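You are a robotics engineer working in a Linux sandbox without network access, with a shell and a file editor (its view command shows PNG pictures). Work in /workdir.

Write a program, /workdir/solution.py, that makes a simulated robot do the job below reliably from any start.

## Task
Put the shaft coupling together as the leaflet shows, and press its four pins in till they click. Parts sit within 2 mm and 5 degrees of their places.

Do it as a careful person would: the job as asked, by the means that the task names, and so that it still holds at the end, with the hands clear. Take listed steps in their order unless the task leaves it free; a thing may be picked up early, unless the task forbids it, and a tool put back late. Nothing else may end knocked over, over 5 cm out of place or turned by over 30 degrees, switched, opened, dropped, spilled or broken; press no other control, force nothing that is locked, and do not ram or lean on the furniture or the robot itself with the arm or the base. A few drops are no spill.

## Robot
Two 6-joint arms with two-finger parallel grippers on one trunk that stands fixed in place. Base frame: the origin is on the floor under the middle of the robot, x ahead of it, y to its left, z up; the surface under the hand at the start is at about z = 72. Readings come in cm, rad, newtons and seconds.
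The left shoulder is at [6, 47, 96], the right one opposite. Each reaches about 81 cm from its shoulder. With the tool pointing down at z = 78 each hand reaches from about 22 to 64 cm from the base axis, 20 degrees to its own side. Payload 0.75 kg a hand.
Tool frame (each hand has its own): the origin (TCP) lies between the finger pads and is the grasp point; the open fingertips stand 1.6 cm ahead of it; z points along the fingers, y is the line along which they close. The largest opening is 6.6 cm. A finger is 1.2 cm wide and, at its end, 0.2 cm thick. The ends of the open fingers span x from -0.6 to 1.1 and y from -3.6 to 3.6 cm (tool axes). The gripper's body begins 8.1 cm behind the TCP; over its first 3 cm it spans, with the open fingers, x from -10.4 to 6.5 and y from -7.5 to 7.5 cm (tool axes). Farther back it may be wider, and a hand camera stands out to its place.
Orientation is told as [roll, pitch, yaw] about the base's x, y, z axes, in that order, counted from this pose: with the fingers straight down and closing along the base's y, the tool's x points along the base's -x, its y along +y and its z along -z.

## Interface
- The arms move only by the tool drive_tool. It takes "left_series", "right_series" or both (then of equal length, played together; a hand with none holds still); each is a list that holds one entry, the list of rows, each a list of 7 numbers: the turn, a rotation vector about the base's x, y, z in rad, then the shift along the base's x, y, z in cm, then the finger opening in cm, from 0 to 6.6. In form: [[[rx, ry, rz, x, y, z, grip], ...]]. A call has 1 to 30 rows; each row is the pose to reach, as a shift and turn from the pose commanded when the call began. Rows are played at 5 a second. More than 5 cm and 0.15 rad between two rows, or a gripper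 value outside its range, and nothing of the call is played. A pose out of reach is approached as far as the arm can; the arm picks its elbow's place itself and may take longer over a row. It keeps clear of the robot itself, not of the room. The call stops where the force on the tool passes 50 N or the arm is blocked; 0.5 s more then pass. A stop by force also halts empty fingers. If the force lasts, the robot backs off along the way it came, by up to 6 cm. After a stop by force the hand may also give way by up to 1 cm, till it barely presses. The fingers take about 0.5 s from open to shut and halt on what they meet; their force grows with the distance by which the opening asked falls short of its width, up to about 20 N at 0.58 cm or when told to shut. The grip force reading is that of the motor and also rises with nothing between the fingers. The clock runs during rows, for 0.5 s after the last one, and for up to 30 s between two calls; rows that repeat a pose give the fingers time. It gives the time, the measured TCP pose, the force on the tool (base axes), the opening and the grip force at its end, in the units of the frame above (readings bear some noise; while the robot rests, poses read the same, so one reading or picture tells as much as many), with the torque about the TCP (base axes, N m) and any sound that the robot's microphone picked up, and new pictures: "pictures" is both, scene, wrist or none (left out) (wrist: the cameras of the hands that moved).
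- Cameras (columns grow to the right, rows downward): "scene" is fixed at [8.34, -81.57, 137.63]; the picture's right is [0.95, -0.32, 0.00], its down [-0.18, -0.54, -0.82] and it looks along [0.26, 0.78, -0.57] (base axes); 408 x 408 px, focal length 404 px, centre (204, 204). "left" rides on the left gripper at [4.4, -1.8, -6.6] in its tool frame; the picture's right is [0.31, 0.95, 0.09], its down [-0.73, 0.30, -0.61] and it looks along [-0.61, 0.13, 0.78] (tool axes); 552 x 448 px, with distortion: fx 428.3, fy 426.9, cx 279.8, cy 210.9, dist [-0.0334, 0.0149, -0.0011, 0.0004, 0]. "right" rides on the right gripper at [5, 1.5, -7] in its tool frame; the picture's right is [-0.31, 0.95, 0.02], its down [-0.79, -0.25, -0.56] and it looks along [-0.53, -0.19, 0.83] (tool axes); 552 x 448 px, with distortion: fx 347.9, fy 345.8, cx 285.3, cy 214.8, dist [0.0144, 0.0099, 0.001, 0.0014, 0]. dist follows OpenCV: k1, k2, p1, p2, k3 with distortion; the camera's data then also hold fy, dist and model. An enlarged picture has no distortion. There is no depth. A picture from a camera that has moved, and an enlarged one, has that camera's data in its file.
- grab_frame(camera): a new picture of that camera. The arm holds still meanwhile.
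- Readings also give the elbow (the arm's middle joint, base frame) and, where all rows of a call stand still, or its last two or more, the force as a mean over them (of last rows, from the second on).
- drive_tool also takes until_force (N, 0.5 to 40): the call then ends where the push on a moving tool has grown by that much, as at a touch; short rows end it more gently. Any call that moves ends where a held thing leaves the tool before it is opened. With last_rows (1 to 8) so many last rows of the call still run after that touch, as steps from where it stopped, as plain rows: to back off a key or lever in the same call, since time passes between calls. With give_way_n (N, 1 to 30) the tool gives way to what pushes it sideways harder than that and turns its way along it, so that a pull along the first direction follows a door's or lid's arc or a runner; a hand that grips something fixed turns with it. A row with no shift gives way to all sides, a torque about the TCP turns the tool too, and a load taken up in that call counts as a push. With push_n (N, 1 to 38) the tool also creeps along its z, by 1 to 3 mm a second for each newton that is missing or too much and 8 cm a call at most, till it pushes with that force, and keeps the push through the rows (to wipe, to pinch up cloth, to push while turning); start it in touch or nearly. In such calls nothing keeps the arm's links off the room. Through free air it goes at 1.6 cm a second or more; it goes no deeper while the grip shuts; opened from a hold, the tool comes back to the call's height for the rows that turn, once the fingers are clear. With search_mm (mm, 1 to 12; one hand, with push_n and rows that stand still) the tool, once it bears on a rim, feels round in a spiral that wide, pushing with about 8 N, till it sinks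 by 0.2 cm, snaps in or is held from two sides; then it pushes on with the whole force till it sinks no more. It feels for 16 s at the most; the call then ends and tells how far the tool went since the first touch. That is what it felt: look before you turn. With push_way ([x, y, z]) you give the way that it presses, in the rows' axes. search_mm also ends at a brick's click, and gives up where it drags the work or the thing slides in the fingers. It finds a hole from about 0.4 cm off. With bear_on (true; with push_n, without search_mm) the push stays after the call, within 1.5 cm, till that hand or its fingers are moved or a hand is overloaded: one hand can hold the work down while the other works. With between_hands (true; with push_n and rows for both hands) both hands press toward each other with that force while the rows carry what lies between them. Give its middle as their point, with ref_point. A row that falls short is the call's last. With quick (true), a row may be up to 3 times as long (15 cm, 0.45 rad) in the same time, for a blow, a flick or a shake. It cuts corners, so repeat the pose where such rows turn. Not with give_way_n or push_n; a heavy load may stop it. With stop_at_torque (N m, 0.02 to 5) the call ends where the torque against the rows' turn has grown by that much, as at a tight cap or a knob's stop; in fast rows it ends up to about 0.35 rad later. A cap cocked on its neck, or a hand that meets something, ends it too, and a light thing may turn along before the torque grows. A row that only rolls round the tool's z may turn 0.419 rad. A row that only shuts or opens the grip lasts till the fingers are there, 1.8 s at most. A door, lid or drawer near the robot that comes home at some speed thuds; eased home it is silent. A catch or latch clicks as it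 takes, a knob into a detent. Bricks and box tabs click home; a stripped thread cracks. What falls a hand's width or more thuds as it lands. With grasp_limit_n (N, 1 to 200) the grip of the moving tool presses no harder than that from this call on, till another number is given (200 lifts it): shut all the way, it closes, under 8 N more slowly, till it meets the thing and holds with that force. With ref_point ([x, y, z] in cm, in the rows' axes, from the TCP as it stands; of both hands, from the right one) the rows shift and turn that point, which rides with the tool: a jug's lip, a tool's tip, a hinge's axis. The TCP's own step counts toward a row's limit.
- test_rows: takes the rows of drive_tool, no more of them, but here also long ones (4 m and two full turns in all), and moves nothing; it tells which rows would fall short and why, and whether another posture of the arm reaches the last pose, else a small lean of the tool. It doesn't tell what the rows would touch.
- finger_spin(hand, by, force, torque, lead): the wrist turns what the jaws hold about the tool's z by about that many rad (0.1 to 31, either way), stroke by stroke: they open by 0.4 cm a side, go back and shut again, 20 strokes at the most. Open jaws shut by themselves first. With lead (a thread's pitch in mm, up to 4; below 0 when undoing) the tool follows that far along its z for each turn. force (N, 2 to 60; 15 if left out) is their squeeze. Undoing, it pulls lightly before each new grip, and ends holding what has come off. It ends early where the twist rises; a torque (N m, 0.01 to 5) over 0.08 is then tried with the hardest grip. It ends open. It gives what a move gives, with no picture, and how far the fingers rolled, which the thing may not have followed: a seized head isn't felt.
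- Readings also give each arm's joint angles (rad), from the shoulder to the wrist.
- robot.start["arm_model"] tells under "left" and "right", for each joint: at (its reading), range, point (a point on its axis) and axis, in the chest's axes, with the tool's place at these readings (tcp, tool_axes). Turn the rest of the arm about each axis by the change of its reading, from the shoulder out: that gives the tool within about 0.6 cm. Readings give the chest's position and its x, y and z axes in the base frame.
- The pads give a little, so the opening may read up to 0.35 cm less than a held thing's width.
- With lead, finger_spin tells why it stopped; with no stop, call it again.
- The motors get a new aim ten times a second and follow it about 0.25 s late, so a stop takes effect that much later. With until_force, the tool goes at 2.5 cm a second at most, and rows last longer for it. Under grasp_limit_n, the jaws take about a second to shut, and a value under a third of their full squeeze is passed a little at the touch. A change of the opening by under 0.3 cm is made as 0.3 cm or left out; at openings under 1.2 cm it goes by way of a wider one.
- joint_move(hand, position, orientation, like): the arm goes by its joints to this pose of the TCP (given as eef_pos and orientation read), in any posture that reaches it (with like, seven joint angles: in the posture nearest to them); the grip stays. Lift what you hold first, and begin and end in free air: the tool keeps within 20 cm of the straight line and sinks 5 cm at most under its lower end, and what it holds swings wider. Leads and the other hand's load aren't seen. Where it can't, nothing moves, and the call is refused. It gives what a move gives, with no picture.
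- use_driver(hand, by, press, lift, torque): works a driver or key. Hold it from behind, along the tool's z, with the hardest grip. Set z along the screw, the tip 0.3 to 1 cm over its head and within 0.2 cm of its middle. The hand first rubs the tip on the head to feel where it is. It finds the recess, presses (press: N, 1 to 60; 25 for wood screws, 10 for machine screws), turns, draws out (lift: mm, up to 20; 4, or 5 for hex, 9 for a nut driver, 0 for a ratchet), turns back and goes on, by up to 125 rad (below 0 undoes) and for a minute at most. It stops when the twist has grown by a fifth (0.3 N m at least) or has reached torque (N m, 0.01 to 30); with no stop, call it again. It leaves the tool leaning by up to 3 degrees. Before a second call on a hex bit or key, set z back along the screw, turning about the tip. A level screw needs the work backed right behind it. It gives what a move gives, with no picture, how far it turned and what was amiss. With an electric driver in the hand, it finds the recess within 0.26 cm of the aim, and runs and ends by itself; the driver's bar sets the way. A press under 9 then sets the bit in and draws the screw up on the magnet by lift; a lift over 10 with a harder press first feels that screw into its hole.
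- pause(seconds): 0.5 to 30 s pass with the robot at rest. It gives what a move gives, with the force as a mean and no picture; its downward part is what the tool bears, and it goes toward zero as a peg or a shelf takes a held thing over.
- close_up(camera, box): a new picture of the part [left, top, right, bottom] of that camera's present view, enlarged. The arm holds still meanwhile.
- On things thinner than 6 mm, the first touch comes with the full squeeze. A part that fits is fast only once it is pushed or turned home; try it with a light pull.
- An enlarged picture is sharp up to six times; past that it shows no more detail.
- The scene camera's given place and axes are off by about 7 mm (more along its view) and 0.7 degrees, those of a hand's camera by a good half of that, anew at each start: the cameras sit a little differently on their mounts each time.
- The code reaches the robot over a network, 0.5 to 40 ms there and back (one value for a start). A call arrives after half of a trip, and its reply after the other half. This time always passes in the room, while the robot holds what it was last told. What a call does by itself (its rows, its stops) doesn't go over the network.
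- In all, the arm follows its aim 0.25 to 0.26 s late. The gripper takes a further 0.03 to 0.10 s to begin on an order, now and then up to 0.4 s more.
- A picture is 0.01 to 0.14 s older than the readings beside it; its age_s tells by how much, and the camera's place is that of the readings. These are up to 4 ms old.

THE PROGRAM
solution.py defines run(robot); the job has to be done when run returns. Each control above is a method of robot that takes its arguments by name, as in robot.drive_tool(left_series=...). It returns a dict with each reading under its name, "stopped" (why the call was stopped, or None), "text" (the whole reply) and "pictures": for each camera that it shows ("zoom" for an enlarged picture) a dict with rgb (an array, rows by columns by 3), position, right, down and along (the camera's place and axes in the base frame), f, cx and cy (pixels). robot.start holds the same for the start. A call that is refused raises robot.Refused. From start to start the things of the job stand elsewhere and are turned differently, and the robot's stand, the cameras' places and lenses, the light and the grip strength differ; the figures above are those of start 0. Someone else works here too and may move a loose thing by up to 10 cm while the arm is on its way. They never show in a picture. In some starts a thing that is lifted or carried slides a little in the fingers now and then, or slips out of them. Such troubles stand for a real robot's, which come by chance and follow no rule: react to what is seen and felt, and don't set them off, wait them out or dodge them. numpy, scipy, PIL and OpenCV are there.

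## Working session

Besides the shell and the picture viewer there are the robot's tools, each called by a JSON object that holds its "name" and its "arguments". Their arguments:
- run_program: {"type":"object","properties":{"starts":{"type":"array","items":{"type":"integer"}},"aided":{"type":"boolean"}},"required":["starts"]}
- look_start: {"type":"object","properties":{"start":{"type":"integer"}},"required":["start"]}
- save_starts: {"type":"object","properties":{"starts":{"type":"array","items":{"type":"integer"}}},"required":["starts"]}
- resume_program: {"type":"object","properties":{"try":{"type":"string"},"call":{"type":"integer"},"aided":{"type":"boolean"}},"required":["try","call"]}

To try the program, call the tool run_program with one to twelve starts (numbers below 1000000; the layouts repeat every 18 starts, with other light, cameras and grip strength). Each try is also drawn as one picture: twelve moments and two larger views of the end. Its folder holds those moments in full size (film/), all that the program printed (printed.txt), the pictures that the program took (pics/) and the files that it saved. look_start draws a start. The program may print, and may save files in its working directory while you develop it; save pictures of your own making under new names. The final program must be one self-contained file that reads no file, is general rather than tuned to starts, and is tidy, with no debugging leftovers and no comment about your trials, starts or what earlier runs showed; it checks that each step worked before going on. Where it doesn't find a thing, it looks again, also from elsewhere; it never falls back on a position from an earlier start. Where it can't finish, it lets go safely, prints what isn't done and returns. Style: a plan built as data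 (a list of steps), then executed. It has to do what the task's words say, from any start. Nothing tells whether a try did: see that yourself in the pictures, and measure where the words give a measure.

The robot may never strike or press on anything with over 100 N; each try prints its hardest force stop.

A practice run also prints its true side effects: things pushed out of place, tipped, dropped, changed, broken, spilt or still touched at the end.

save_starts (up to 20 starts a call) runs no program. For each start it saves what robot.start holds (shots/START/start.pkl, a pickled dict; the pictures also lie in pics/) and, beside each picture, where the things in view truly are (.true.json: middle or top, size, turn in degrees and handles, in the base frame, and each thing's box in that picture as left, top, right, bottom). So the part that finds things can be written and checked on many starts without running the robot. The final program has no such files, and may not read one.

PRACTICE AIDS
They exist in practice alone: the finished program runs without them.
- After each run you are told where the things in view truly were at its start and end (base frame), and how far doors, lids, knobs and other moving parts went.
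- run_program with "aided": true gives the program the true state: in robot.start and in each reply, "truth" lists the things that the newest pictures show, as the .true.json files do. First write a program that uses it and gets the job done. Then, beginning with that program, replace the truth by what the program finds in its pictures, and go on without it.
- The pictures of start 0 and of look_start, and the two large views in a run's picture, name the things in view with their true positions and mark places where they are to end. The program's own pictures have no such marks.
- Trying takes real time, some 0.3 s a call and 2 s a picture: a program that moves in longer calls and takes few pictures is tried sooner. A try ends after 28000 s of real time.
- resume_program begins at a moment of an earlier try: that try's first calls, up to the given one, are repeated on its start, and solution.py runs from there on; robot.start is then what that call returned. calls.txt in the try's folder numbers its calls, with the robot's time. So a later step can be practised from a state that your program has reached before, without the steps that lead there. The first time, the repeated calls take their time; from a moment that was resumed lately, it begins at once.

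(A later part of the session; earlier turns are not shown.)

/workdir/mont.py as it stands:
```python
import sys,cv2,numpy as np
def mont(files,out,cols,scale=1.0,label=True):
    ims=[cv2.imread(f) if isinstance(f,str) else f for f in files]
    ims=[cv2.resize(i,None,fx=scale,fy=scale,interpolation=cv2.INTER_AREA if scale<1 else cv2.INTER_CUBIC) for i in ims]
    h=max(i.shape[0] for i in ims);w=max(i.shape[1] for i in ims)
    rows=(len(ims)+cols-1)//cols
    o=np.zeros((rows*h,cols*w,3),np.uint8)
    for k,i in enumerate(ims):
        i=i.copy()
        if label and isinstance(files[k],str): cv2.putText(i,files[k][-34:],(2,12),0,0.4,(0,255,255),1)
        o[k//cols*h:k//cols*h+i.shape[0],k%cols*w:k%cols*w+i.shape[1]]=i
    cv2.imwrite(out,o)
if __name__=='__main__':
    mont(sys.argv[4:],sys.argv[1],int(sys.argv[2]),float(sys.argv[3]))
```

{"name": "run_program", "arguments": {"starts": [0,2,7,9], "aided": true}}

```text
start 0: the program ran to its end; ended at 93 s after 108 calls; force stops 0; side effects: none; picture: runs/004_start0/film.png
truly, at the start (base frame, cm): coupling half middle [32.0, -2.9, 75.8], turned -50.0 degrees; coupling hub middle [37.3, -22.1, 74.4], turned -140.0 degrees; rubber bush middle [24.4, -18.1, 73.3], turned 38.0 degrees; rubber bush middle [27.0, -24.7, 73.3], turned -86.0 degrees; rubber bush middle [27.9, -28.9, 73.3], turned 54.0 degrees; rubber bush middle [28.6, -33.5, 73.3], turned 22.0 degrees; coupling pin middle [32.7, 30.0, 74.4], turned 12.0 degrees; coupling pin middle [34.9, 22.3, 74.4], turned -179.0 degrees; coupling pin middle [43.2, 30.0, 74.4], turned 86.0 degrees; coupling pin middle [45.9, 23.9, 74.4], turned 94.0 degrees; coupling pin tray middle [39.6, 26.4, 73.0], turned -80.0 degrees;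 flapped carton near flap middle [59.3, 5.7, 81.4], turned to 186.0 degrees (shut 0.0, open 186.0); coupling bush tray middle [32.2, -25.7, 72.7], turned -78.0 degrees; shaft coupling leaflet middle [61.1, -27.6, 85.3], turned -92.0 degrees; steel sleeve middle [65.0, 37.4, 79.0], turned 101.0 degrees; steel sleeve middle [67.3, 35.8, 79.5], turned 48.0 degrees
truly, at the end (base frame, cm): coupling half middle [32.0, -2.9, 75.8], turned -50.0 degrees; coupling hub middle [37.3, -22.1, 74.4], turned -140.0 degrees; rubber bush middle [24.4, -18.1, 73.3], turned 38.0 degrees; rubber bush middle [27.0, -24.7, 73.3], turned -86.0 degrees; rubber bush middle [27.9, -28.9, 73.3], turned 54.0 degrees; rubber bush middle [28.6, -33.5, 73.3], turned 22.0 degrees; coupling pin middle [32.7, 30.0, 74.4], turned 12.0 degrees; coupling pin middle [34.9, 22.3, 74.4], turned -179.0 degrees; coupling pin middle [43.2, 30.0, 74.4], turned 86.0 degrees; coupling pin middle [45.9, 23.9, 74.4], turned 94.0 degrees; coupling pin tray middle [39.6, 26.4, 73.0], turned -80.0 degrees; coupling bush tray middle [32.2, -25.7, 72.7], turned -78.0 degrees; shaft coupling leaflet middle [61.1, -27.6, 85.3], turned -92.0 degrees
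truly, parts that move: flapped carton near flap turns from 0 (shut) to 186 (open) degrees: 186 at the start, 186 to 186 on the way, 186 at the end; flapped carton right flap turns from 0 (shut) to 178 (open) degrees: 165.4 at the start, 165.4 to 165.4 on the way, 165.4 at the end
.115 -0.114 -0.115] None [-3.4, -1.7, 0.1]
go right 9.0 [-0.02  0.15  0.91] [ 0.516 -0.515 -0.174] None [-0.2, 0.9, -2.9]
go right 10.7 [-0.92 -0.2  -0.51] [-0.287  0.802 -0.117] None [2.5, 1.8, -1.7]
go right 11.6 [-0.17 -0.13 -0.82] [-0.917  0.974 -0.008] None [0.3, -0.6, 1.2]
go right 12.6 [0.59 0.67 0.99] [ 1.372 -0.921  0.39 ] None [-1.0, -0.6, -2.4]
go right 13.7 [ 0.03 -0.84 -0.48] [-0.515 -0.116 -0.286] None [1.7, 3.1, -1.6]
go right 14.7 [ 0.09 -0.17 -0.59] [-0.805  0.684 -0.52 ] None [0.0, -0.5, 0.9]
go right 20.6 [0.06 0.51 0.88] [ 0.972 -0.976  0.221] None [-0.3, 0.6, -3.1]
go right 23.1 [-0.32  0.22  0.07] [0.    0.229 0.   ] None [-3.3, -5.3, -0.3]
go right 24.3 [-0.37 -0.06 -0.86] [-0.572  0.574  0.112] None [2.0, 0.8, 1.9]
go right 26.5 [ 0.536 -0.288  1.11 ] [ 0.763 -0.973  0.175] None [1.4, 4.1, -1.1]
go right 30.1 [-0.414  0.418 -0.49 ] [ 2.246  0.403 -0.439] None [-3.7, -5.7, -0.4]
go right 34.9 [ 0.488 -0.39   0.76 ] [ 2.111 -2.3    0.386] None [1.3, 4.4, -0.9]
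go right 40.9 [-0.432  0.37  -0.77 ] [ 3.101 -1.821 -0.294] None [-3.7, -6.4, 0.0]
go right 44.2 [ 0.28 -0.71  0.95] [ 0.911 -2.294  0.268] None [3.2, 6.8, -0.5]
go right 48.4 [-0.2   0.04 -1.33] [-1.489 -0.689 -0.106] None [1.5, -0.6, -2.0]
go left 49.9 [ 0.545 -0.45   0.1  ] [-0.402 -0.4    0.231] None [-2.5, 2.3, -2.0]
go left 51.8 [-0.28  0.31 -0.49] [ 0.801  0.918 -0.108] None [0.6, -1.1, 0.6]
go left 52.8 [-0.14  0.1  -0.11] [-0.114  0.115  0.286] None [0.5, -1.4, 1.1]
go left 54.1 [ 0.36 -0.76  0.6 ] [-0.572 -0.46  -0.227] None [-2.3, 3.9, 1.3]
go left 55.1 [ 0.1  -0.11  0.1 ] [-0.227 -0.516 -0.4  ] None [-2.1, 3.3, 0.5]
go left 56.6 [0.38 0.61 0.05] [ 0.171 -0.401  0.114] None [-3.3, 1.1, -0.3]
go left 57.6 [-0.56  0.35 -0.52] [0.689 0.973 0.12 ] None [0.8, -1.1, 1.7]
go left 63.5 [ 0.76 -0.57  1.38] [-0.689 -1.833  0.126] None [-0.2, 0.5, -1.5]
go left 67.2 [-0.8   0.21 -0.68] [-0.569  1.491  0.279] None [-4.0, 7.2, -0.8]
go left 68.6 [-0.29 -0.05 -0.29] [ 0.4    0.688 -0.169] None [0.5, -2.0, 1.5]
go left 70.8 [ 0.096 -0.378  0.56 ] [-1.039  0.165 -0.061] None [-4.2, 8.3, 0.0]
go left 74.6 [0.376 0.288 0.89 ] [-1.718 -2.622 -0.484] None [2.1, -4.0, -1.0]
go left 79.5 [-0.482 -0.02  -1.11 ] [-3.266  0.019  0.573] None [-1.0, 2.5, 0.7]
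go left 85.5 [ 0.528 -0.03   1.14 ] [-2.973 -1.389 -0.494] None [3.0, -7.2, -1.1]
go left 88.8 [-0.41 -0.1  -0.96] [-2.401  1.214  0.49 ] None [-4.7, 9.8, -1.5]
go left 92.8 [ 0.11  0.58 -0.64] [ 0.859  0.116 -0.171] None [3.3, -1.4, 1.1]

start 2: the program ran to its end; ended at 86 s after 108 calls; force stops 0; side effects: none; picture: runs/004_start2/film.png
truly, at the start (base frame, cm): coupling half middle [35.0, -6.2, 75.0], turned -180.0 degrees; coupling hub middle [27.4, -25.7, 73.6], turned -25.0 degrees; rubber bush middle [35.8, -37.0, 72.5], turned 136.0 degrees; rubber bush middle [37.9, -29.4, 72.5], turned -169.0 degrees; rubber bush middle [36.3, -23.4, 72.5], turned 100.0 degrees; rubber bush middle [35.5, -19.2, 72.5], turned 178.0 degrees; coupling pin middle [34.3, 18.9, 73.6], turned 48.0 degrees; coupling pin middle [36.0, 25.7, 73.6], turned 147.0 degrees; coupling pin middle [27.6, 17.1, 73.6], turned 62.0 degrees; coupling pin middle [31.8, 27.1, 73.6], turned -143.0 degrees; flapped carton near flap middle [59.5, 1.3, 82.9], turned to 166.7 degrees (shut 0.0, open 186.0); coupling pin tray middle [33.2, 22.8, 72.2], turned 78.0 degrees; coupling bush tray middle [31.3, -28.3, 71.9], turned 89.0 degrees; shaft coupling leaflet middle [62.1, -31.5, 84.5], turned -89.0 degrees; steel sleeve middle [65.6, 27.8, 77.8], turned 87.0 degrees; flapped carton left flap middle [75.1, 9.6, 84.3], turned to 121.5 degrees (shut 0.0, open 130.0)
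truly, at the end (base frame, cm): coupling half middle [35.0, -6.2, 75.0], turned -180.0 degrees; coupling hub middle [27.4, -25.7, 73.6], turned -25.0 degrees; rubber bush middle [35.8, -37.0, 72.5], turned 136.0 degrees; rubber bush middle [37.9, -29.4, 72.5], turned -169.0 degrees; rubber bush middle [36.3, -23.4, 72.5], turned 100.0 degrees; rubber bush middle [35.5, -19.2, 72.5], turned 178.0 degrees; coupling pin middle [27.6, 17.1, 73.6], turned 62.0 degrees; coupling pin middle [31.8, 27.1, 73.6], turned -143.0 degrees; coupling pin tray middle [33.2, 22.8, 72.2], turned 78.0 degrees; coupling bush tray middle [31.3, -28.3, 71.9], turned 89.0 degrees; shaft coupling leaflet middle [62.1, -31.5, 84.5], turned -89.0 degrees; steel sleeve middle [62.7, 41.3, 78.2], turned 87.0 degrees; steel sleeve middle [64.5, 39.2, 78.7], turned 34.0 degrees
truly, parts that move: flapped carton near flap turns from 0 (shut) to 186 (open) degrees: 166.7 at the start, 166.7 to 166.7 on the way, 166.7 at the end; flapped carton left flap turns from 0 (shut) to 130 (open) degrees: 121.5 at the start, 121.5 to 121.5 on the way, 121.5 at the end; flapped carton right flap turns from 0 (shut) to 178 (open) degrees: 161.4 at the start, 161.4 to 161.4 on the way, 161.4 at the end
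0.6  0.59 0.36] [ 0.402 -0.572 -0.174] None [-3.2, -2.2, 1.1]
go right 9.2 [-0.06  0.12  0.59] [ 0.402 -0.515 -0.116] None [-0.4, -0.5, -3.0]
go right 10.9 [ 0.01 -0.35 -0.25] [-0.687  0.117  0.4  ] None [-3.0, -1.0, 0.4]
go right 12.1 [-0.42 -0.18 -0.39] [-0.406  0.8   -0.69 ] None [0.4, 0.8, 1.4]
go right 13.1 [0.67 0.26 0.78] [ 0.516 -1.891 -0.009] None [-1.0, 0.0, -3.4]
go right 14.4 [-0.32  0.13 -0.49] [0.005 1.089 0.516] None [-2.2, -2.3, 1.1]
go right 15.3 [-0.5  -0.08 -0.44] [0.002 0.401 0.516] None [0.6, -0.4, 1.5]
go right 21.4 [0.41 0.22 1.2 ] [ 0.862 -1.201 -0.295] None [-0.1, 0.7, -2.4]
go right 23.9 [-0.29  0.03 -0.33] [-0.119  0.687 -0.688] None [-2.6, -4.5, -1.0]
go right 25.1 [-0.26 -0.3  -0.83] [-0.572  0.975  0.11 ] None [0.7, 0.9, 1.5]
go right 27.3 [ 0.256 -0.088  0.87 ] [ 0.528 -1.082  0.406] None [1.9, 2.4, -0.4]
go right 30.9 [-0.174  0.648 -0.04 ] [ 2.147 -0.118 -0.324] None [-2.7, -4.9, 0.3]
go right 35.6 [ 0.398 -0.5    0.68 ] [ 2.221 -2.818  0.513] None [2.7, 2.9, -1.4]
go right 41.8 [-0.492  0.37  -0.68 ] [ 2.989 -2.162 -0.402] None [-3.4, -3.7, 1.4]
go right 45.1 [ 0.19 -0.68  0.83] [ 0.852 -2.123  0.385] None [4.5, 6.0, 0.1]
go right 49.1 [-0.22 -0.19 -1.29] [-1.26  -0.117 -0.228] None [0.8, 0.3, -0.5]
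go left 51.2 [ 0.445 -1.05   0.22 ] [-0.688 -0.001 -0.172] None [-1.4, 3.8, -1.6]
go left 53.6 [ 0.44  0.25 -0.04] [-0.001 -0.286  0.401] None [-2.0, 2.1, 0.7]
go left 54.5 [-0.4   0.49 -0.39] [0.517 0.572 0.289] None [0.2, -0.4, 1.3]
go left 55.9 [0.01 0.1  0.63] [-0.285 -0.459 -0.4  ] None [2.5, -2.4, -1.4]
go left 56.6 [ 0.01  0.04 -0.89] [0.402 0.515 0.231] None [0.5, -1.6, 1.6]
go left 58.2 [-0.1  -0.88  1.19] [-1.087 -0.69  -0.223] None [0.3, 1.4, -1.9]
go left 58.9 [-0.22  0.11 -0.7 ] [ 0.514  0.403 -0.514] None [-1.7, 2.6, 1.1]
go left 64.9 [ 0.08 -0.14  0.95] [-0.974 -0.401  0.003] None [0.4, 1.2, -1.7]
go left 67.5 [-0.2  -0.89 -0.18] [0.172 0.286 0.23 ] None [-1.4, 3.3, -0.4]
go left 68.7 [-0.09  0.15 -0.6 ] [0.802 0.516 0.004] None [1.4, -1.8, 1.2]
go left 70.3 [ 0.686 -1.368  0.26 ] [-0.356  0.386 30.366] None [0.4, 0.6, 1.1]
go left 73.1 [0.836 0.118 1.3  ] [-1.477 -2.195  0.04 ] None [4.7, -10.4, -0.9]
go left 75.6 [ 0.948 -3.    -0.38 ] [-0.749 -0.685 87.889] None [-2.0, 4.4, 1.2]
go left 79.1 [0.498 0.12  1.27 ] [-1.314 -2.58  -0.087] None [3.1, -7.2, -2.0]
go left 81.3 [-0.39 -1.68  3.09] [-0.175 -0.639 51.164] None [1.5, -2.6, 0.9]
go left 85.6 [ 0.1   0.64 -1.17] [-0.401  0.573  0.055] None [2.2, -1.5, 1.7]

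start 7: the program ran to its end; ended at 77 s after 108 calls; force stops 0; side effects: none; picture: runs/004_start7/film.png
truly, at the start (base frame, cm): coupling half middle [45.1, -5.2, 76.0], turned 52.0 degrees; coupling hub middle [42.2, 20.2, 74.5], turned 5.0 degrees; rubber bush middle [31.4, 30.4, 73.4], turned -138.0 degrees; rubber bush middle [32.7, 23.5, 73.4], turned -154.0 degrees; rubber bush middle [31.4, 19.5, 73.4], turned 148.0 degrees; rubber bush middle [31.0, 12.4, 73.4], turned 21.0 degrees; coupling pin middle [32.0, -25.5, 74.5], turned 122.0 degrees; coupling pin middle [33.7, -35.5, 74.5], turned -118.0 degrees; coupling pin middle [39.8, -25.7, 74.5], turned 110.0 degrees; coupling pin middle [40.0, -33.7, 74.5], turned -47.0 degrees; coupling bush tray middle [37.0, 20.2, 72.8], turned -100.0 degrees; coupling pin tray middle [36.1, -31.8, 73.1], turned -89.0 degrees; flapped carton near flap middle [61.8, -3.0, 82.4], turned to 178.6 degrees (shut 0.0, open 186.0); shaft coupling leaflet middle [63.5, -36.4, 85.4], turned -92.0 degrees
truly, at the end (base frame, cm): coupling half middle [45.1, -5.2, 76.0], turned 52.0 degrees; coupling hub middle [42.2, 20.2, 74.5], turned 5.0 degrees; rubber bush middle [31.4, 19.5, 73.4], turned 148.0 degrees; rubber bush middle [31.0, 12.4, 73.4], turned 21.0 degrees; coupling pin middle [32.0, -25.5, 74.5], turned 122.0 degrees; coupling pin middle [33.7, -35.5, 74.5], turned -118.0 degrees; coupling pin middle [39.8, -25.7, 74.5], turned 110.0 degrees; coupling pin middle [40.0, -33.7, 74.5], turned -47.0 degrees; coupling pin tray middle [36.1, -31.8, 73.1], turned -89.0 degrees; coupling bush tray middle [37.0, 20.2, 72.8], turned -100.0 degrees; shaft coupling leaflet middle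 [63.5, -36.4, 85.4], turned -92.0 degrees
truly, parts that move: flapped carton near flap turns from 0 (shut) to 186 (open) degrees: 178.6 at the start, 178.6 to 178.6 on the way, 178.6 at the end; flapped carton left flap turns from 0 (shut) to 130 (open) degrees: 116.8 at the start, 116.8 to 116.8 on the way, 116.8 at the end; flapped carton right flap turns from 0 (shut) to 178 (open) degrees: 162.1 at the start, 162.1 to 162.1 on the way, 162.1 at the end
0.04] [ 0.172 -0.172  0.057] None [-4.2, 2.6, 0.6]
go left 9.1 [ 0.12 -0.04  1.34] [-0.403 -1.203  0.176] None [-0.3, 0.1, -2.3]
go left 10.8 [-0.97  0.47 -1.34] [ 0.398  1.147 -0.282] None [3.3, -1.9, -2.2]
go left 11.9 [-0.16 -0.18 -0.75] [0.63  1.089 0.006] None [0.6, 0.2, 2.4]
go left 13.0 [ 0.86 -0.36  1.16] [-0.687 -1.605 -0.048] None [-1.1, -0.1, -2.6]
go left 14.3 [-0.06 -0.07 -0.45] [0.288 0.515 0.288] None [-2.3, 2.4, 0.5]
go left 15.3 [-0.4   0.34 -0.68] [0.286 0.859 0.002] None [1.5, 1.1, 1.1]
go left 21.3 [ 0.32 -0.06  1.21] [-0.976 -1.202  0.182] None [-1.1, -0.8, -2.5]
go left 24.1 [ 1.5  -5.27  0.37] [-0.     0.401 -0.115] None [-1.4, 4.0, 0.9]
go left 24.9 [ 1.44 -5.22 -6.46] [ 0.114  0.516 -0.114] None [-0.4, 1.3, 1.2]
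go left 25.7 [ 2.316 -7.128 -5.15 ] [-0.582 -0.024 50.476] None [2.8, -3.0, -0.2]
go left 26.6 [ 2.286 -3.092 -5.82 ] [  0.396   0.53  -50.133] None [-2.1, 1.7, 0.5]
go left 27.4 [ 3.708 -7.46  -5.81 ] [-0.399  0.86  90.757] None [1.0, -0.4, 0.5]
go left 28.4 [ 3.728 -2.42  -4.93 ] [  0.329   0.29  -82.677] None [-1.2, 2.7, 0.4]
go left 29.3 [ 3.71 -4.91  0.87] [0.151 0.565 7.334] None [-0.3, 2.0, -0.3]
go left 33.3 [-0.04  0.3  -0.86] [1.032 0.285 0.174] None [2.6, -1.7, 2.9]
go right 35.2 [0.295 0.87  0.34 ] [ 0.517 -0.571 -0.346] None [-2.5, -2.7, -1.2]
go right 37.4 [ 0.27 -0.33 -0.08] [ 0.401 -0.115  0.171] None [-3.6, -0.9, 0.9]
go right 38.4 [-0.48 -0.37 -0.4 ] [-0.687  0.917  0.109] None [0.9, 1.3, 1.8]
go right 40.1 [0.03 0.11 0.52] [ 0.115 -0.687 -0.115] None [2.3, 2.0, -2.0]
go right 40.8 [-0.13  0.06 -0.62] [-0.287  0.401 -0.116] None [0.8, 0.8, 1.6]
go right 42.4 [0.56 0.63 0.66] [ 0.402 -0.573 -0.117] None [-3.6, -1.9, -0.4]
go right 43.2 [-0.01 -0.01 -0.03] [0.    0.    0.516] None [-3.5, -2.6, 1.1]
go right 49.4 [0.06 0.01 0.98] [ 0.797 -1.207  0.507] None [-0.1, 0.4, -2.4]
go right 51.8 [-0.27 -0.26 -0.62] [-0.179  0.915 -0.918] None [-6.0, -6.7, -0.7]
go right 53.2 [-0.13 -0.21 -0.71] [-0.29   0.686 -0.632] None [-0.8, 2.0, 1.3]
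go right 55.5 [0.196 0.072 1.22 ] [ 0.608 -1.525  1.156] None [3.8, 4.2, -0.9]
go right 59.1 [-0.384  0.278 -0.41 ] [ 2.317 -0.051 -0.55 ] None [-0.2, 0.3, 0.3]
go right 64.0 [ 0.528 -0.38   0.97 ] [ 1.818 -3.102  0.508] None [6.5, 5.6, -0.6]
go right 69.4 [-0.392  1.21  -0.82 ] [  2.51   -2.949 -23.715] None [-1.7, -2.0, 0.8]
go right 72.0 [ 0.46 -0.49  1.35] [ 0.278 -2.293  0.395] None [7.0, 8.6, -1.0]
go right 76.4 [-0.32 -0.13 -2.15] [-1.491  0.972 -0.127] None [1.8, 1.2, 1.9]

start 9: the program ran to its end; ended at 76 s after 108 calls; force stops 0; side effects: none; picture: runs/004_start9/film.png
truly, at the start (base frame, cm): coupling half middle [44.7, -3.9, 75.2], turned 137.0 degrees; coupling hub middle [51.0, 23.5, 73.8], turned 84.0 degrees; rubber bush middle [42.5, 31.7, 72.7], turned -146.0 degrees; rubber bush middle [39.5, 25.5, 72.7], turned 171.0 degrees; rubber bush middle [37.3, 21.5, 72.7], turned -115.0 degrees; rubber bush middle [37.5, 14.7, 72.7], turned 71.0 degrees; coupling pin middle [35.8, -23.1, 73.8], turned 119.0 degrees; coupling pin middle [31.7, -29.6, 73.8], turned 49.0 degrees; coupling pin middle [45.0, -26.4, 73.8], turned 66.0 degrees; coupling pin middle [41.8, -37.3, 73.8], turned 82.0 degrees; coupling pin tray middle [40.2, -29.0, 72.4], turned -121.0 degrees; flapped carton near flap middle [68.5, -2.1, 83.5], turned to 163.9 degrees (shut 0.0, open 186.0); coupling bush tray middle [45.7, 23.4, 72.1], turned -100.0 degrees; shaft coupling leaflet middle [67.7, -35.2, 84.7], turned -98.0 degrees
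truly, at the end (base frame, cm): coupling half middle [44.7, -3.9, 75.2], turned 137.0 degrees; coupling hub middle [51.0, 23.5, 73.8], turned 84.0 degrees; rubber bush middle [42.5, 31.7, 72.7], turned -146.0 degrees; rubber bush middle [39.5, 25.5, 72.7], turned 171.0 degrees; rubber bush middle [37.3, 21.5, 72.7], turned -115.0 degrees; rubber bush middle [37.5, 14.7, 72.7], turned 71.0 degrees; coupling pin middle [35.8, -23.1, 73.8], turned 119.0 degrees; coupling pin middle [31.7, -29.6, 73.8], turned 49.0 degrees; coupling pin middle [45.0, -26.4, 73.8], turned 66.0 degrees; coupling pin middle [41.8, -37.3, 73.8], turned 82.0 degrees; coupling pin tray middle [40.2, -29.0, 72.4], turned -121.0 degrees; coupling bush tray middle [45.7, 23.4, 72.1], turned -100.0 degrees
truly, parts that move: flapped carton near flap turns from 0 (shut) to 186 (open) degrees: 163.9 at the start, 163.9 to 163.9 on the way, 163.9 at the end; flapped carton left flap turns from 0 (shut) to 130 (open) degrees: 126.7 at the start, 126.7 to 126.7 on the way, 126.7 at the end; flapped carton right flap turns from 0 (shut) to 178 (open) degrees: 178 at the start, 178 to 178 on the way, 178 at the end
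.172  0.115 -0.114] None [-6.5, 2.5, 0.8]
go left 9.7 [ 0.18 -0.12  1.35] [-0.404 -1.088  0.29 ] None [0.5, 0.3, -2.1]
go left 11.2 [-0.66  0.23 -1.07] [ 0.4    0.516 -0.227] None [4.5, -2.5, -2.0]
go left 12.3 [-0.23 -0.06 -1.06] [0.404 1.603 0.235] None [1.0, 0.4, 2.5]
go left 13.3 [ 0.82 -0.21  1.33] [-0.517 -1.718  0.122] None [0.1, 0.4, -2.5]
go left 14.4 [-0.16 -0.29  0.13] [-0.402 -0.228  0.287] None [-0.3, -0.3, -3.3]
go left 15.3 [-0.76  0.25 -1.29] [ 0.8    1.777 -0.102] None [0.2, -0.3, 1.1]
go left 21.2 [ 0.43 -0.15  1.35] [-0.91  -1.379 -0.505] None [-0.2, 0.5, -1.9]
go left 23.9 [ 0.18 -4.58  0.32] [0.004 0.401 1.031] None [-3.5, 5.1, -0.2]
go left 24.7 [-0.05 -4.22 -6.28] [0.578 0.856 0.692] None [0.9, -0.3, 0.8]
go left 25.6 [ 1.096 -6.048 -5.69 ] [-0.06   0.766 48.874] None [-2.2, 3.8, 1.0]
go left 26.5 [ 0.906 -1.752 -4.85 ] [  0.914   0.432 -44.8  ] None [-0.7, 0.3, 1.7]
go left 27.3 [ 2.678 -6.29  -3.57 ] [-0.182  0.007 94.538] None [2.6, -2.8, -0.4]
go left 28.6 [ 2.508 -1.12  -3.69 ] [  0.43   -0.063 -73.338] None [-1.5, 2.4, 0.9]
go left 29.4 [ 2.51 -3.62  2.31] [ 0.326  0.243 16.616] None [-1.7, 2.9, 0.6]
go left 33.5 [-0.23  0.29 -0.83] [0.575 0.571 0.404] None [2.5, -1.7, 0.9]
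go right 35.4 [0.455 0.63  0.26 ] [ 0.287 -0.114 -0.115] None [-2.2, -2.0, -0.6]
go right 37.6 [ 0.33 -0.2  -0.05] [ 0.287 -0.172 -0.115] None [-2.2, -1.9, 0.6]
go right 38.5 [-0.52 -0.32 -0.31] [-0.514  0.689  0.283] None [1.4, 1.1, 1.6]
go right 40.0 [0.06 0.14 0.45] [ 0.402 -0.228 -0.23 ] None [2.1, 2.9, -2.0]
go right 40.9 [-0.1  -0.12 -0.57] [-0.688  0.516 -0.003] None [0.0, 1.4, 2.3]
go right 42.8 [0.46 0.14 0.62] [ 0.229 -0.917 -0.002] None [-3.8, -1.0, 0.7]
go right 43.5 [-0.17 -0.01 -0.15] [ 0.229  0.115 -0.286] None [-1.7, -0.9, 1.4]
go right 49.8 [0.31 0.16 1.36] [ 0.972 -1.605  0.101] None [-0.7, -0.2, -1.9]
go right 52.3 [-0.56  0.2  -0.81] [-0.288  1.088 -0.117] None [-5.4, -5.7, -0.6]
go right 53.7 [-0.35 -0.04 -0.58] [-0.285  1.089  0.112] None [0.8, 0.6, 0.8]
go right 56.0 [ 0.646 -0.208  1.36 ] [ 0.79  -1.949  0.303] None [5.0, 5.7, -0.9]
go right 59.8 [-0.474  0.338 -0.69 ] [ 2.702  0.104 -0.256] None [-2.1, -2.6, -0.2]
go right 64.6 [ 0.628 -0.33   1.13 ] [ 1.996 -3.099  0.283] None [5.3, 6.2, -1.8]
go right 69.2 [-0.342  1.78  -0.89 ] [  1.671  -3.138 -50.228] None [-1.7, -3.5, 1.0]
go right 71.2 [ 0.43 -0.42  1.31] [ 0.512 -1.606  0.279] None [4.0, 5.0, -0.9]
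go right 75.5 [-0.43 -0.22 -2.  ] [-1.719  1.089 -0.016] None [3.2, 1.7, 2.1]
```

```bash
cd /workdir; python3 -c "
import pickle,numpy as np,json
for s in range(18):
    d=pickle.load(open(f'shots/{s}/start.pkl','rb'))
    T=[t for c in ['scene','left','right'] for t in json.load(open(f'shots/{s}/pics/000_{c}.true.json'))['things']]
    h=[t for t in T if t['name']=='coupling half'][0]['centre']
    o=[]
    for a in ['left','right']:
        m=d['arm_model'][a];P=np.array(m['point'])
        o+=[P[1].tolist(),np.round([np.linalg.norm(P[3]-P[1]),np.linalg.norm(P[5]-P[3]),np.linalg.norm(P[5]-m['tcp'])],1).tolist(),round(float(np.hypot(*(P[1]-h)[:2])),1)]
    print(s,d['chest position'],o, sorted({t['name'] for t in T if 'coupling' not in t['name'] and 'bush' not in t['name']}))
"
```

```text
0 [0.01, -0.01, 95.98] [[6.0, 47.0, 0.0], [30.6, 30.0, 20.0], 56.3, [6.0, -47.0, 0.0], [30.6, 30.0, 20.0], 51.2] ['flapped carton near flap', 'steel sleeve']
1 [-0.02, -0.0, 95.99] [[6.0, 47.0, 0.0], [30.6, 30.0, 20.0], 58.5, [6.0, -47.0, 0.0], [30.6, 30.0, 20.0], 64.3] ['flapped carton near flap', 'rusty steel sleeve', 'steel sleeve']
2 [-0.0, 0.0, 96.02] [[6.0, 47.0, 0.0], [30.6, 30.0, 20.0], 60.6, [6.0, -47.0, 0.0], [30.6, 30.0, 20.0], 50.1] ['flapped carton left flap', 'flapped carton near flap', 'steel sleeve']
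3 [-0.0, -0.0, 96.0] [[6.0, 47.0, 0.0], [30.6, 30.0, 20.0], 61.9, [6.0, -47.0, 0.0], [30.6, 30.0, 20.0], 45.7] ['flapped carton near flap', 'steel sleeve']
4 [0.01, -0.02, 95.99] [[6.0, 47.0, 0.0], [30.6, 30.0, 20.0], 61.4, [6.0, -47.0, 0.0], [30.6, 30.0, 20.0], 59.9] ['flapped carton near flap', 'steel sleeve']
5 [0.01, 0.0, 96.02] [[6.0, 47.0, 0.0], [30.6, 30.0, 20.0], 73.3, [6.0, -47.0, 0.0], [30.6, 30.0, 20.0], 62.5] []
6 [-0.01, 0.0, 96.0] [[6.0, 47.0, 0.0], [30.6, 30.0, 20.0], 70.5, [6.0, -47.0, 0.0], [30.6, 30.0, 20.0], 58.7] ['flapped carton near flap']
7 [0.0, -0.01, 95.99] [[6.0, 47.0, 0.0], [30.6, 30.0, 20.0], 65.2, [6.0, -47.0, 0.0], [30.6, 30.0, 20.0], 57.2] ['flapped carton near flap']
8 [0.01, -0.02, 96.0] [[6.0, 47.0, 0.0], [30.6, 30.0, 20.0], 63.1, [6.0, -47.0, 0.0], [30.6, 30.0, 20.0], 55.5] ['flapped carton near flap', 'flapped carton right flap', 'rusty steel sleeve', 'steel sleeve']
9 [-0.01, 0.01, 96.02] [[6.0, 47.0, 0.0], [30.6, 30.0, 20.0], 63.9, [6.0, -47.0, 0.0], [30.6, 30.0, 20.0], 57.9] ['flapped carton near flap']
10 [-0.01, 0.0, 95.99] [[6.0, 47.0, 0.0], [30.6, 30.0, 20.0], 63.2, [6.0, -47.0, 0.0], [30.6, 30.0, 20.0], 45.3] ['flapped carton near flap', 'flapped carton right flap']
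11 [-0.01, 0.01, 96.0] [[6.0, 47.0, 0.0], [30.6, 30.0, 20.0], 58.3, [6.0, -47.0, 0.0], [30.6, 30.0, 20.0], 52.3] ['flapped carton near flap', 'rusty steel sleeve', 'steel sleeve']
12 [-0.0, 0.01, 96.0] [[6.0, 47.0, 0.0], [30.6, 30.0, 20.0], 61.4, [6.0, -47.0, 0.0], [30.6, 30.0, 20.0], 59.7] ['flapped carton near flap', 'steel sleeve']
13 [-0.02, -0.01, 96.02] [[6.0, 47.0, 0.0], [30.6, 30.0, 20.0], 74.6, [6.0, -47.0, 0.0], [30.6, 30.0, 20.0], 51.9] ['flapped carton near flap', 'rusty steel sleeve', 'steel sleeve']
14 [-0.0, -0.01, 96.01] [[6.0, 47.0, 0.0], [30.6, 30.0, 20.0], 65.3, [6.0, -47.0, 0.0], [30.6, 30.0, 20.0], 54.1] ['flapped carton near flap', 'steel sleeve']
15 [-0.01, -0.0, 95.99] [[6.0, 47.0, 0.0], [30.6, 30.0, 20.0], 64.4, [6.0, -47.0, 0.0], [30.6, 30.0, 20.0], 61.9] ['flapped carton near flap', 'steel sleeve']
16 [-0.0, -0.01, 96.01] [[6.0, 47.0, 0.0], [30.6, 30.0, 20.0], 60.1, [6.0, -47.0, 0.0], [30.6, 30.0, 20.0], 53.7] ['flapped carton near flap']
17 [0.0, -0.01, 96.01] [[6.0, 47.0, 0.0], [30.6, 30.0, 20.0], 62.1, [6.0, -47.0, 0.0], [30.6, 30.0, 20.0], 56.6] ['crumpled plastic bag', 'flapped carton near flap', 'flapped carton right flap']
```

View /workdir/runs/004_start7/film.png

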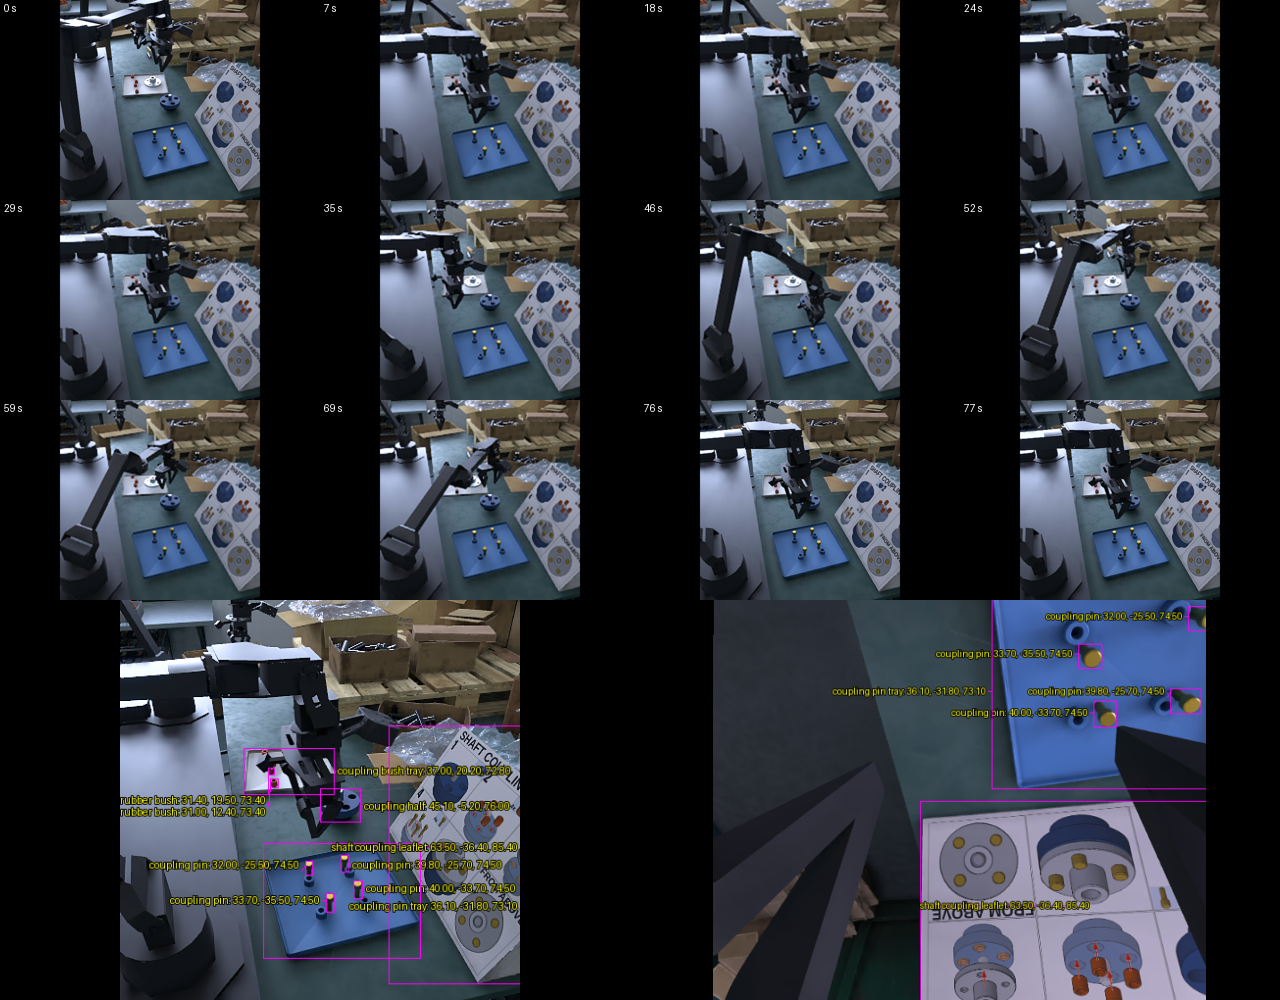

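```bash
cd /workdir; cat > show.py <<'E'
import sys,pickle,cv2
from mont import mont
def load(r): return pickle.load(open(f'runs/{r}/data.pkl','rb'))
if __name__=='__main__':
    D=load('004_start0')
    print([(i,d['label'],d['cam'][0],int(d['zoom'])) for i,d in enumerate(D)])
    ims=[]
    for s in (0,2,7,9):
        D=load(f'004_start{s}')
        for lab in ['half','hub','bush','pin']:
            z=[d for d in D if d['label']==lab and d['zoom'] and d['cam']!='scene']
            ims.append(z[1 if lab!='half' else (1 if s<5 else 7)]['pic']['rgb'][...,::-1].copy())
    mont(ims,'v/a.png',4,0.85)
E
python3 show.py
```

```text
[(0, 'tray', 'r', 0), (1, 'hub', 'r', 0), (2, 'hub', 'r', 1), (3, 'hub', 'r', 0), (4, 'hub', 'r', 1), (5, 'hub', 'r', 1), (6, 'bush', 'r', 0), (7, 'bush', 'r', 1), (8, 'bush', 'r', 0), (9, 'bush', 'r', 1), (10, 'fingers', 'r', 0), (11, 'finger1', 'r', 1), (12, 'finger-1', 'r', 1), (13, 'fingers', 'r', 0), (14, 'finger1', 'r', 1), (15, 'finger-1', 'r', 1), (16, 'fingers', 'r', 0), (17, 'finger1', 'r', 1), (18, 'finger-1', 'r', 1), (19, 'half', 'r', 0), (20, 'half', 'r', 1), (21, 'half', 'r', 0), (22, 'half', 'r', 1), (23, 'grip', 's', 1), (24, 'half', 'r', 0), (25, 'half', 'r', 1), (26, 'half', 'r', 0), (27, 'half', 'r', 1), (28, 'half', 'r', 0), (29, 'half', 'r', 1), (30, 'grip', 's', 1), (31, 'half', 'r', 0), (32, 'half', 'r', 1), (33, 'tray', 'l', 0), (34, 'pin', 'l', 0), (35, 'pin', 'l', 1), (36, 'pin', 'l', 0), (37, 'pin', 'l', 1), (38, 'pin', 'l', 0), (39, 'pin', 'l', 1), (40, 'fingers', 'l', 0), (41, 'finger1', 'l', 1), (42, 'finger-1', 'l', 1), (43, 'fingers', 'l', 0), (44, 'finger1', 'l', 1), (45, 'finger-1', 'l', 1), (46, 'fingers', 'l', 0), (47, 'finger1', 'l', 1), (48, 'finger-1', 'l', 1), (49, 'half', 'l', 0), (50, 'half', 'l', 1), (51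, 'half', 'l', 0), (52, 'half', 'l', 1), (53, 'grip', 's', 1), (54, 'half', 'l', 0), (55, 'half', 'l', 1), (56, 'half', 'l', 0), (57, 'half', 'l', 1), (58, 'half', 'l', 0), (59, 'half', 'l', 1), (60, 'grip', 's', 1), (61, 'half', 'l', 0), (62, 'half', 'l', 1), (63, 'scene', 's', 0), (64, 'half', 's', 1), (65, 'hub', 's', 1), (66, 'pin', 's', 1)]
```

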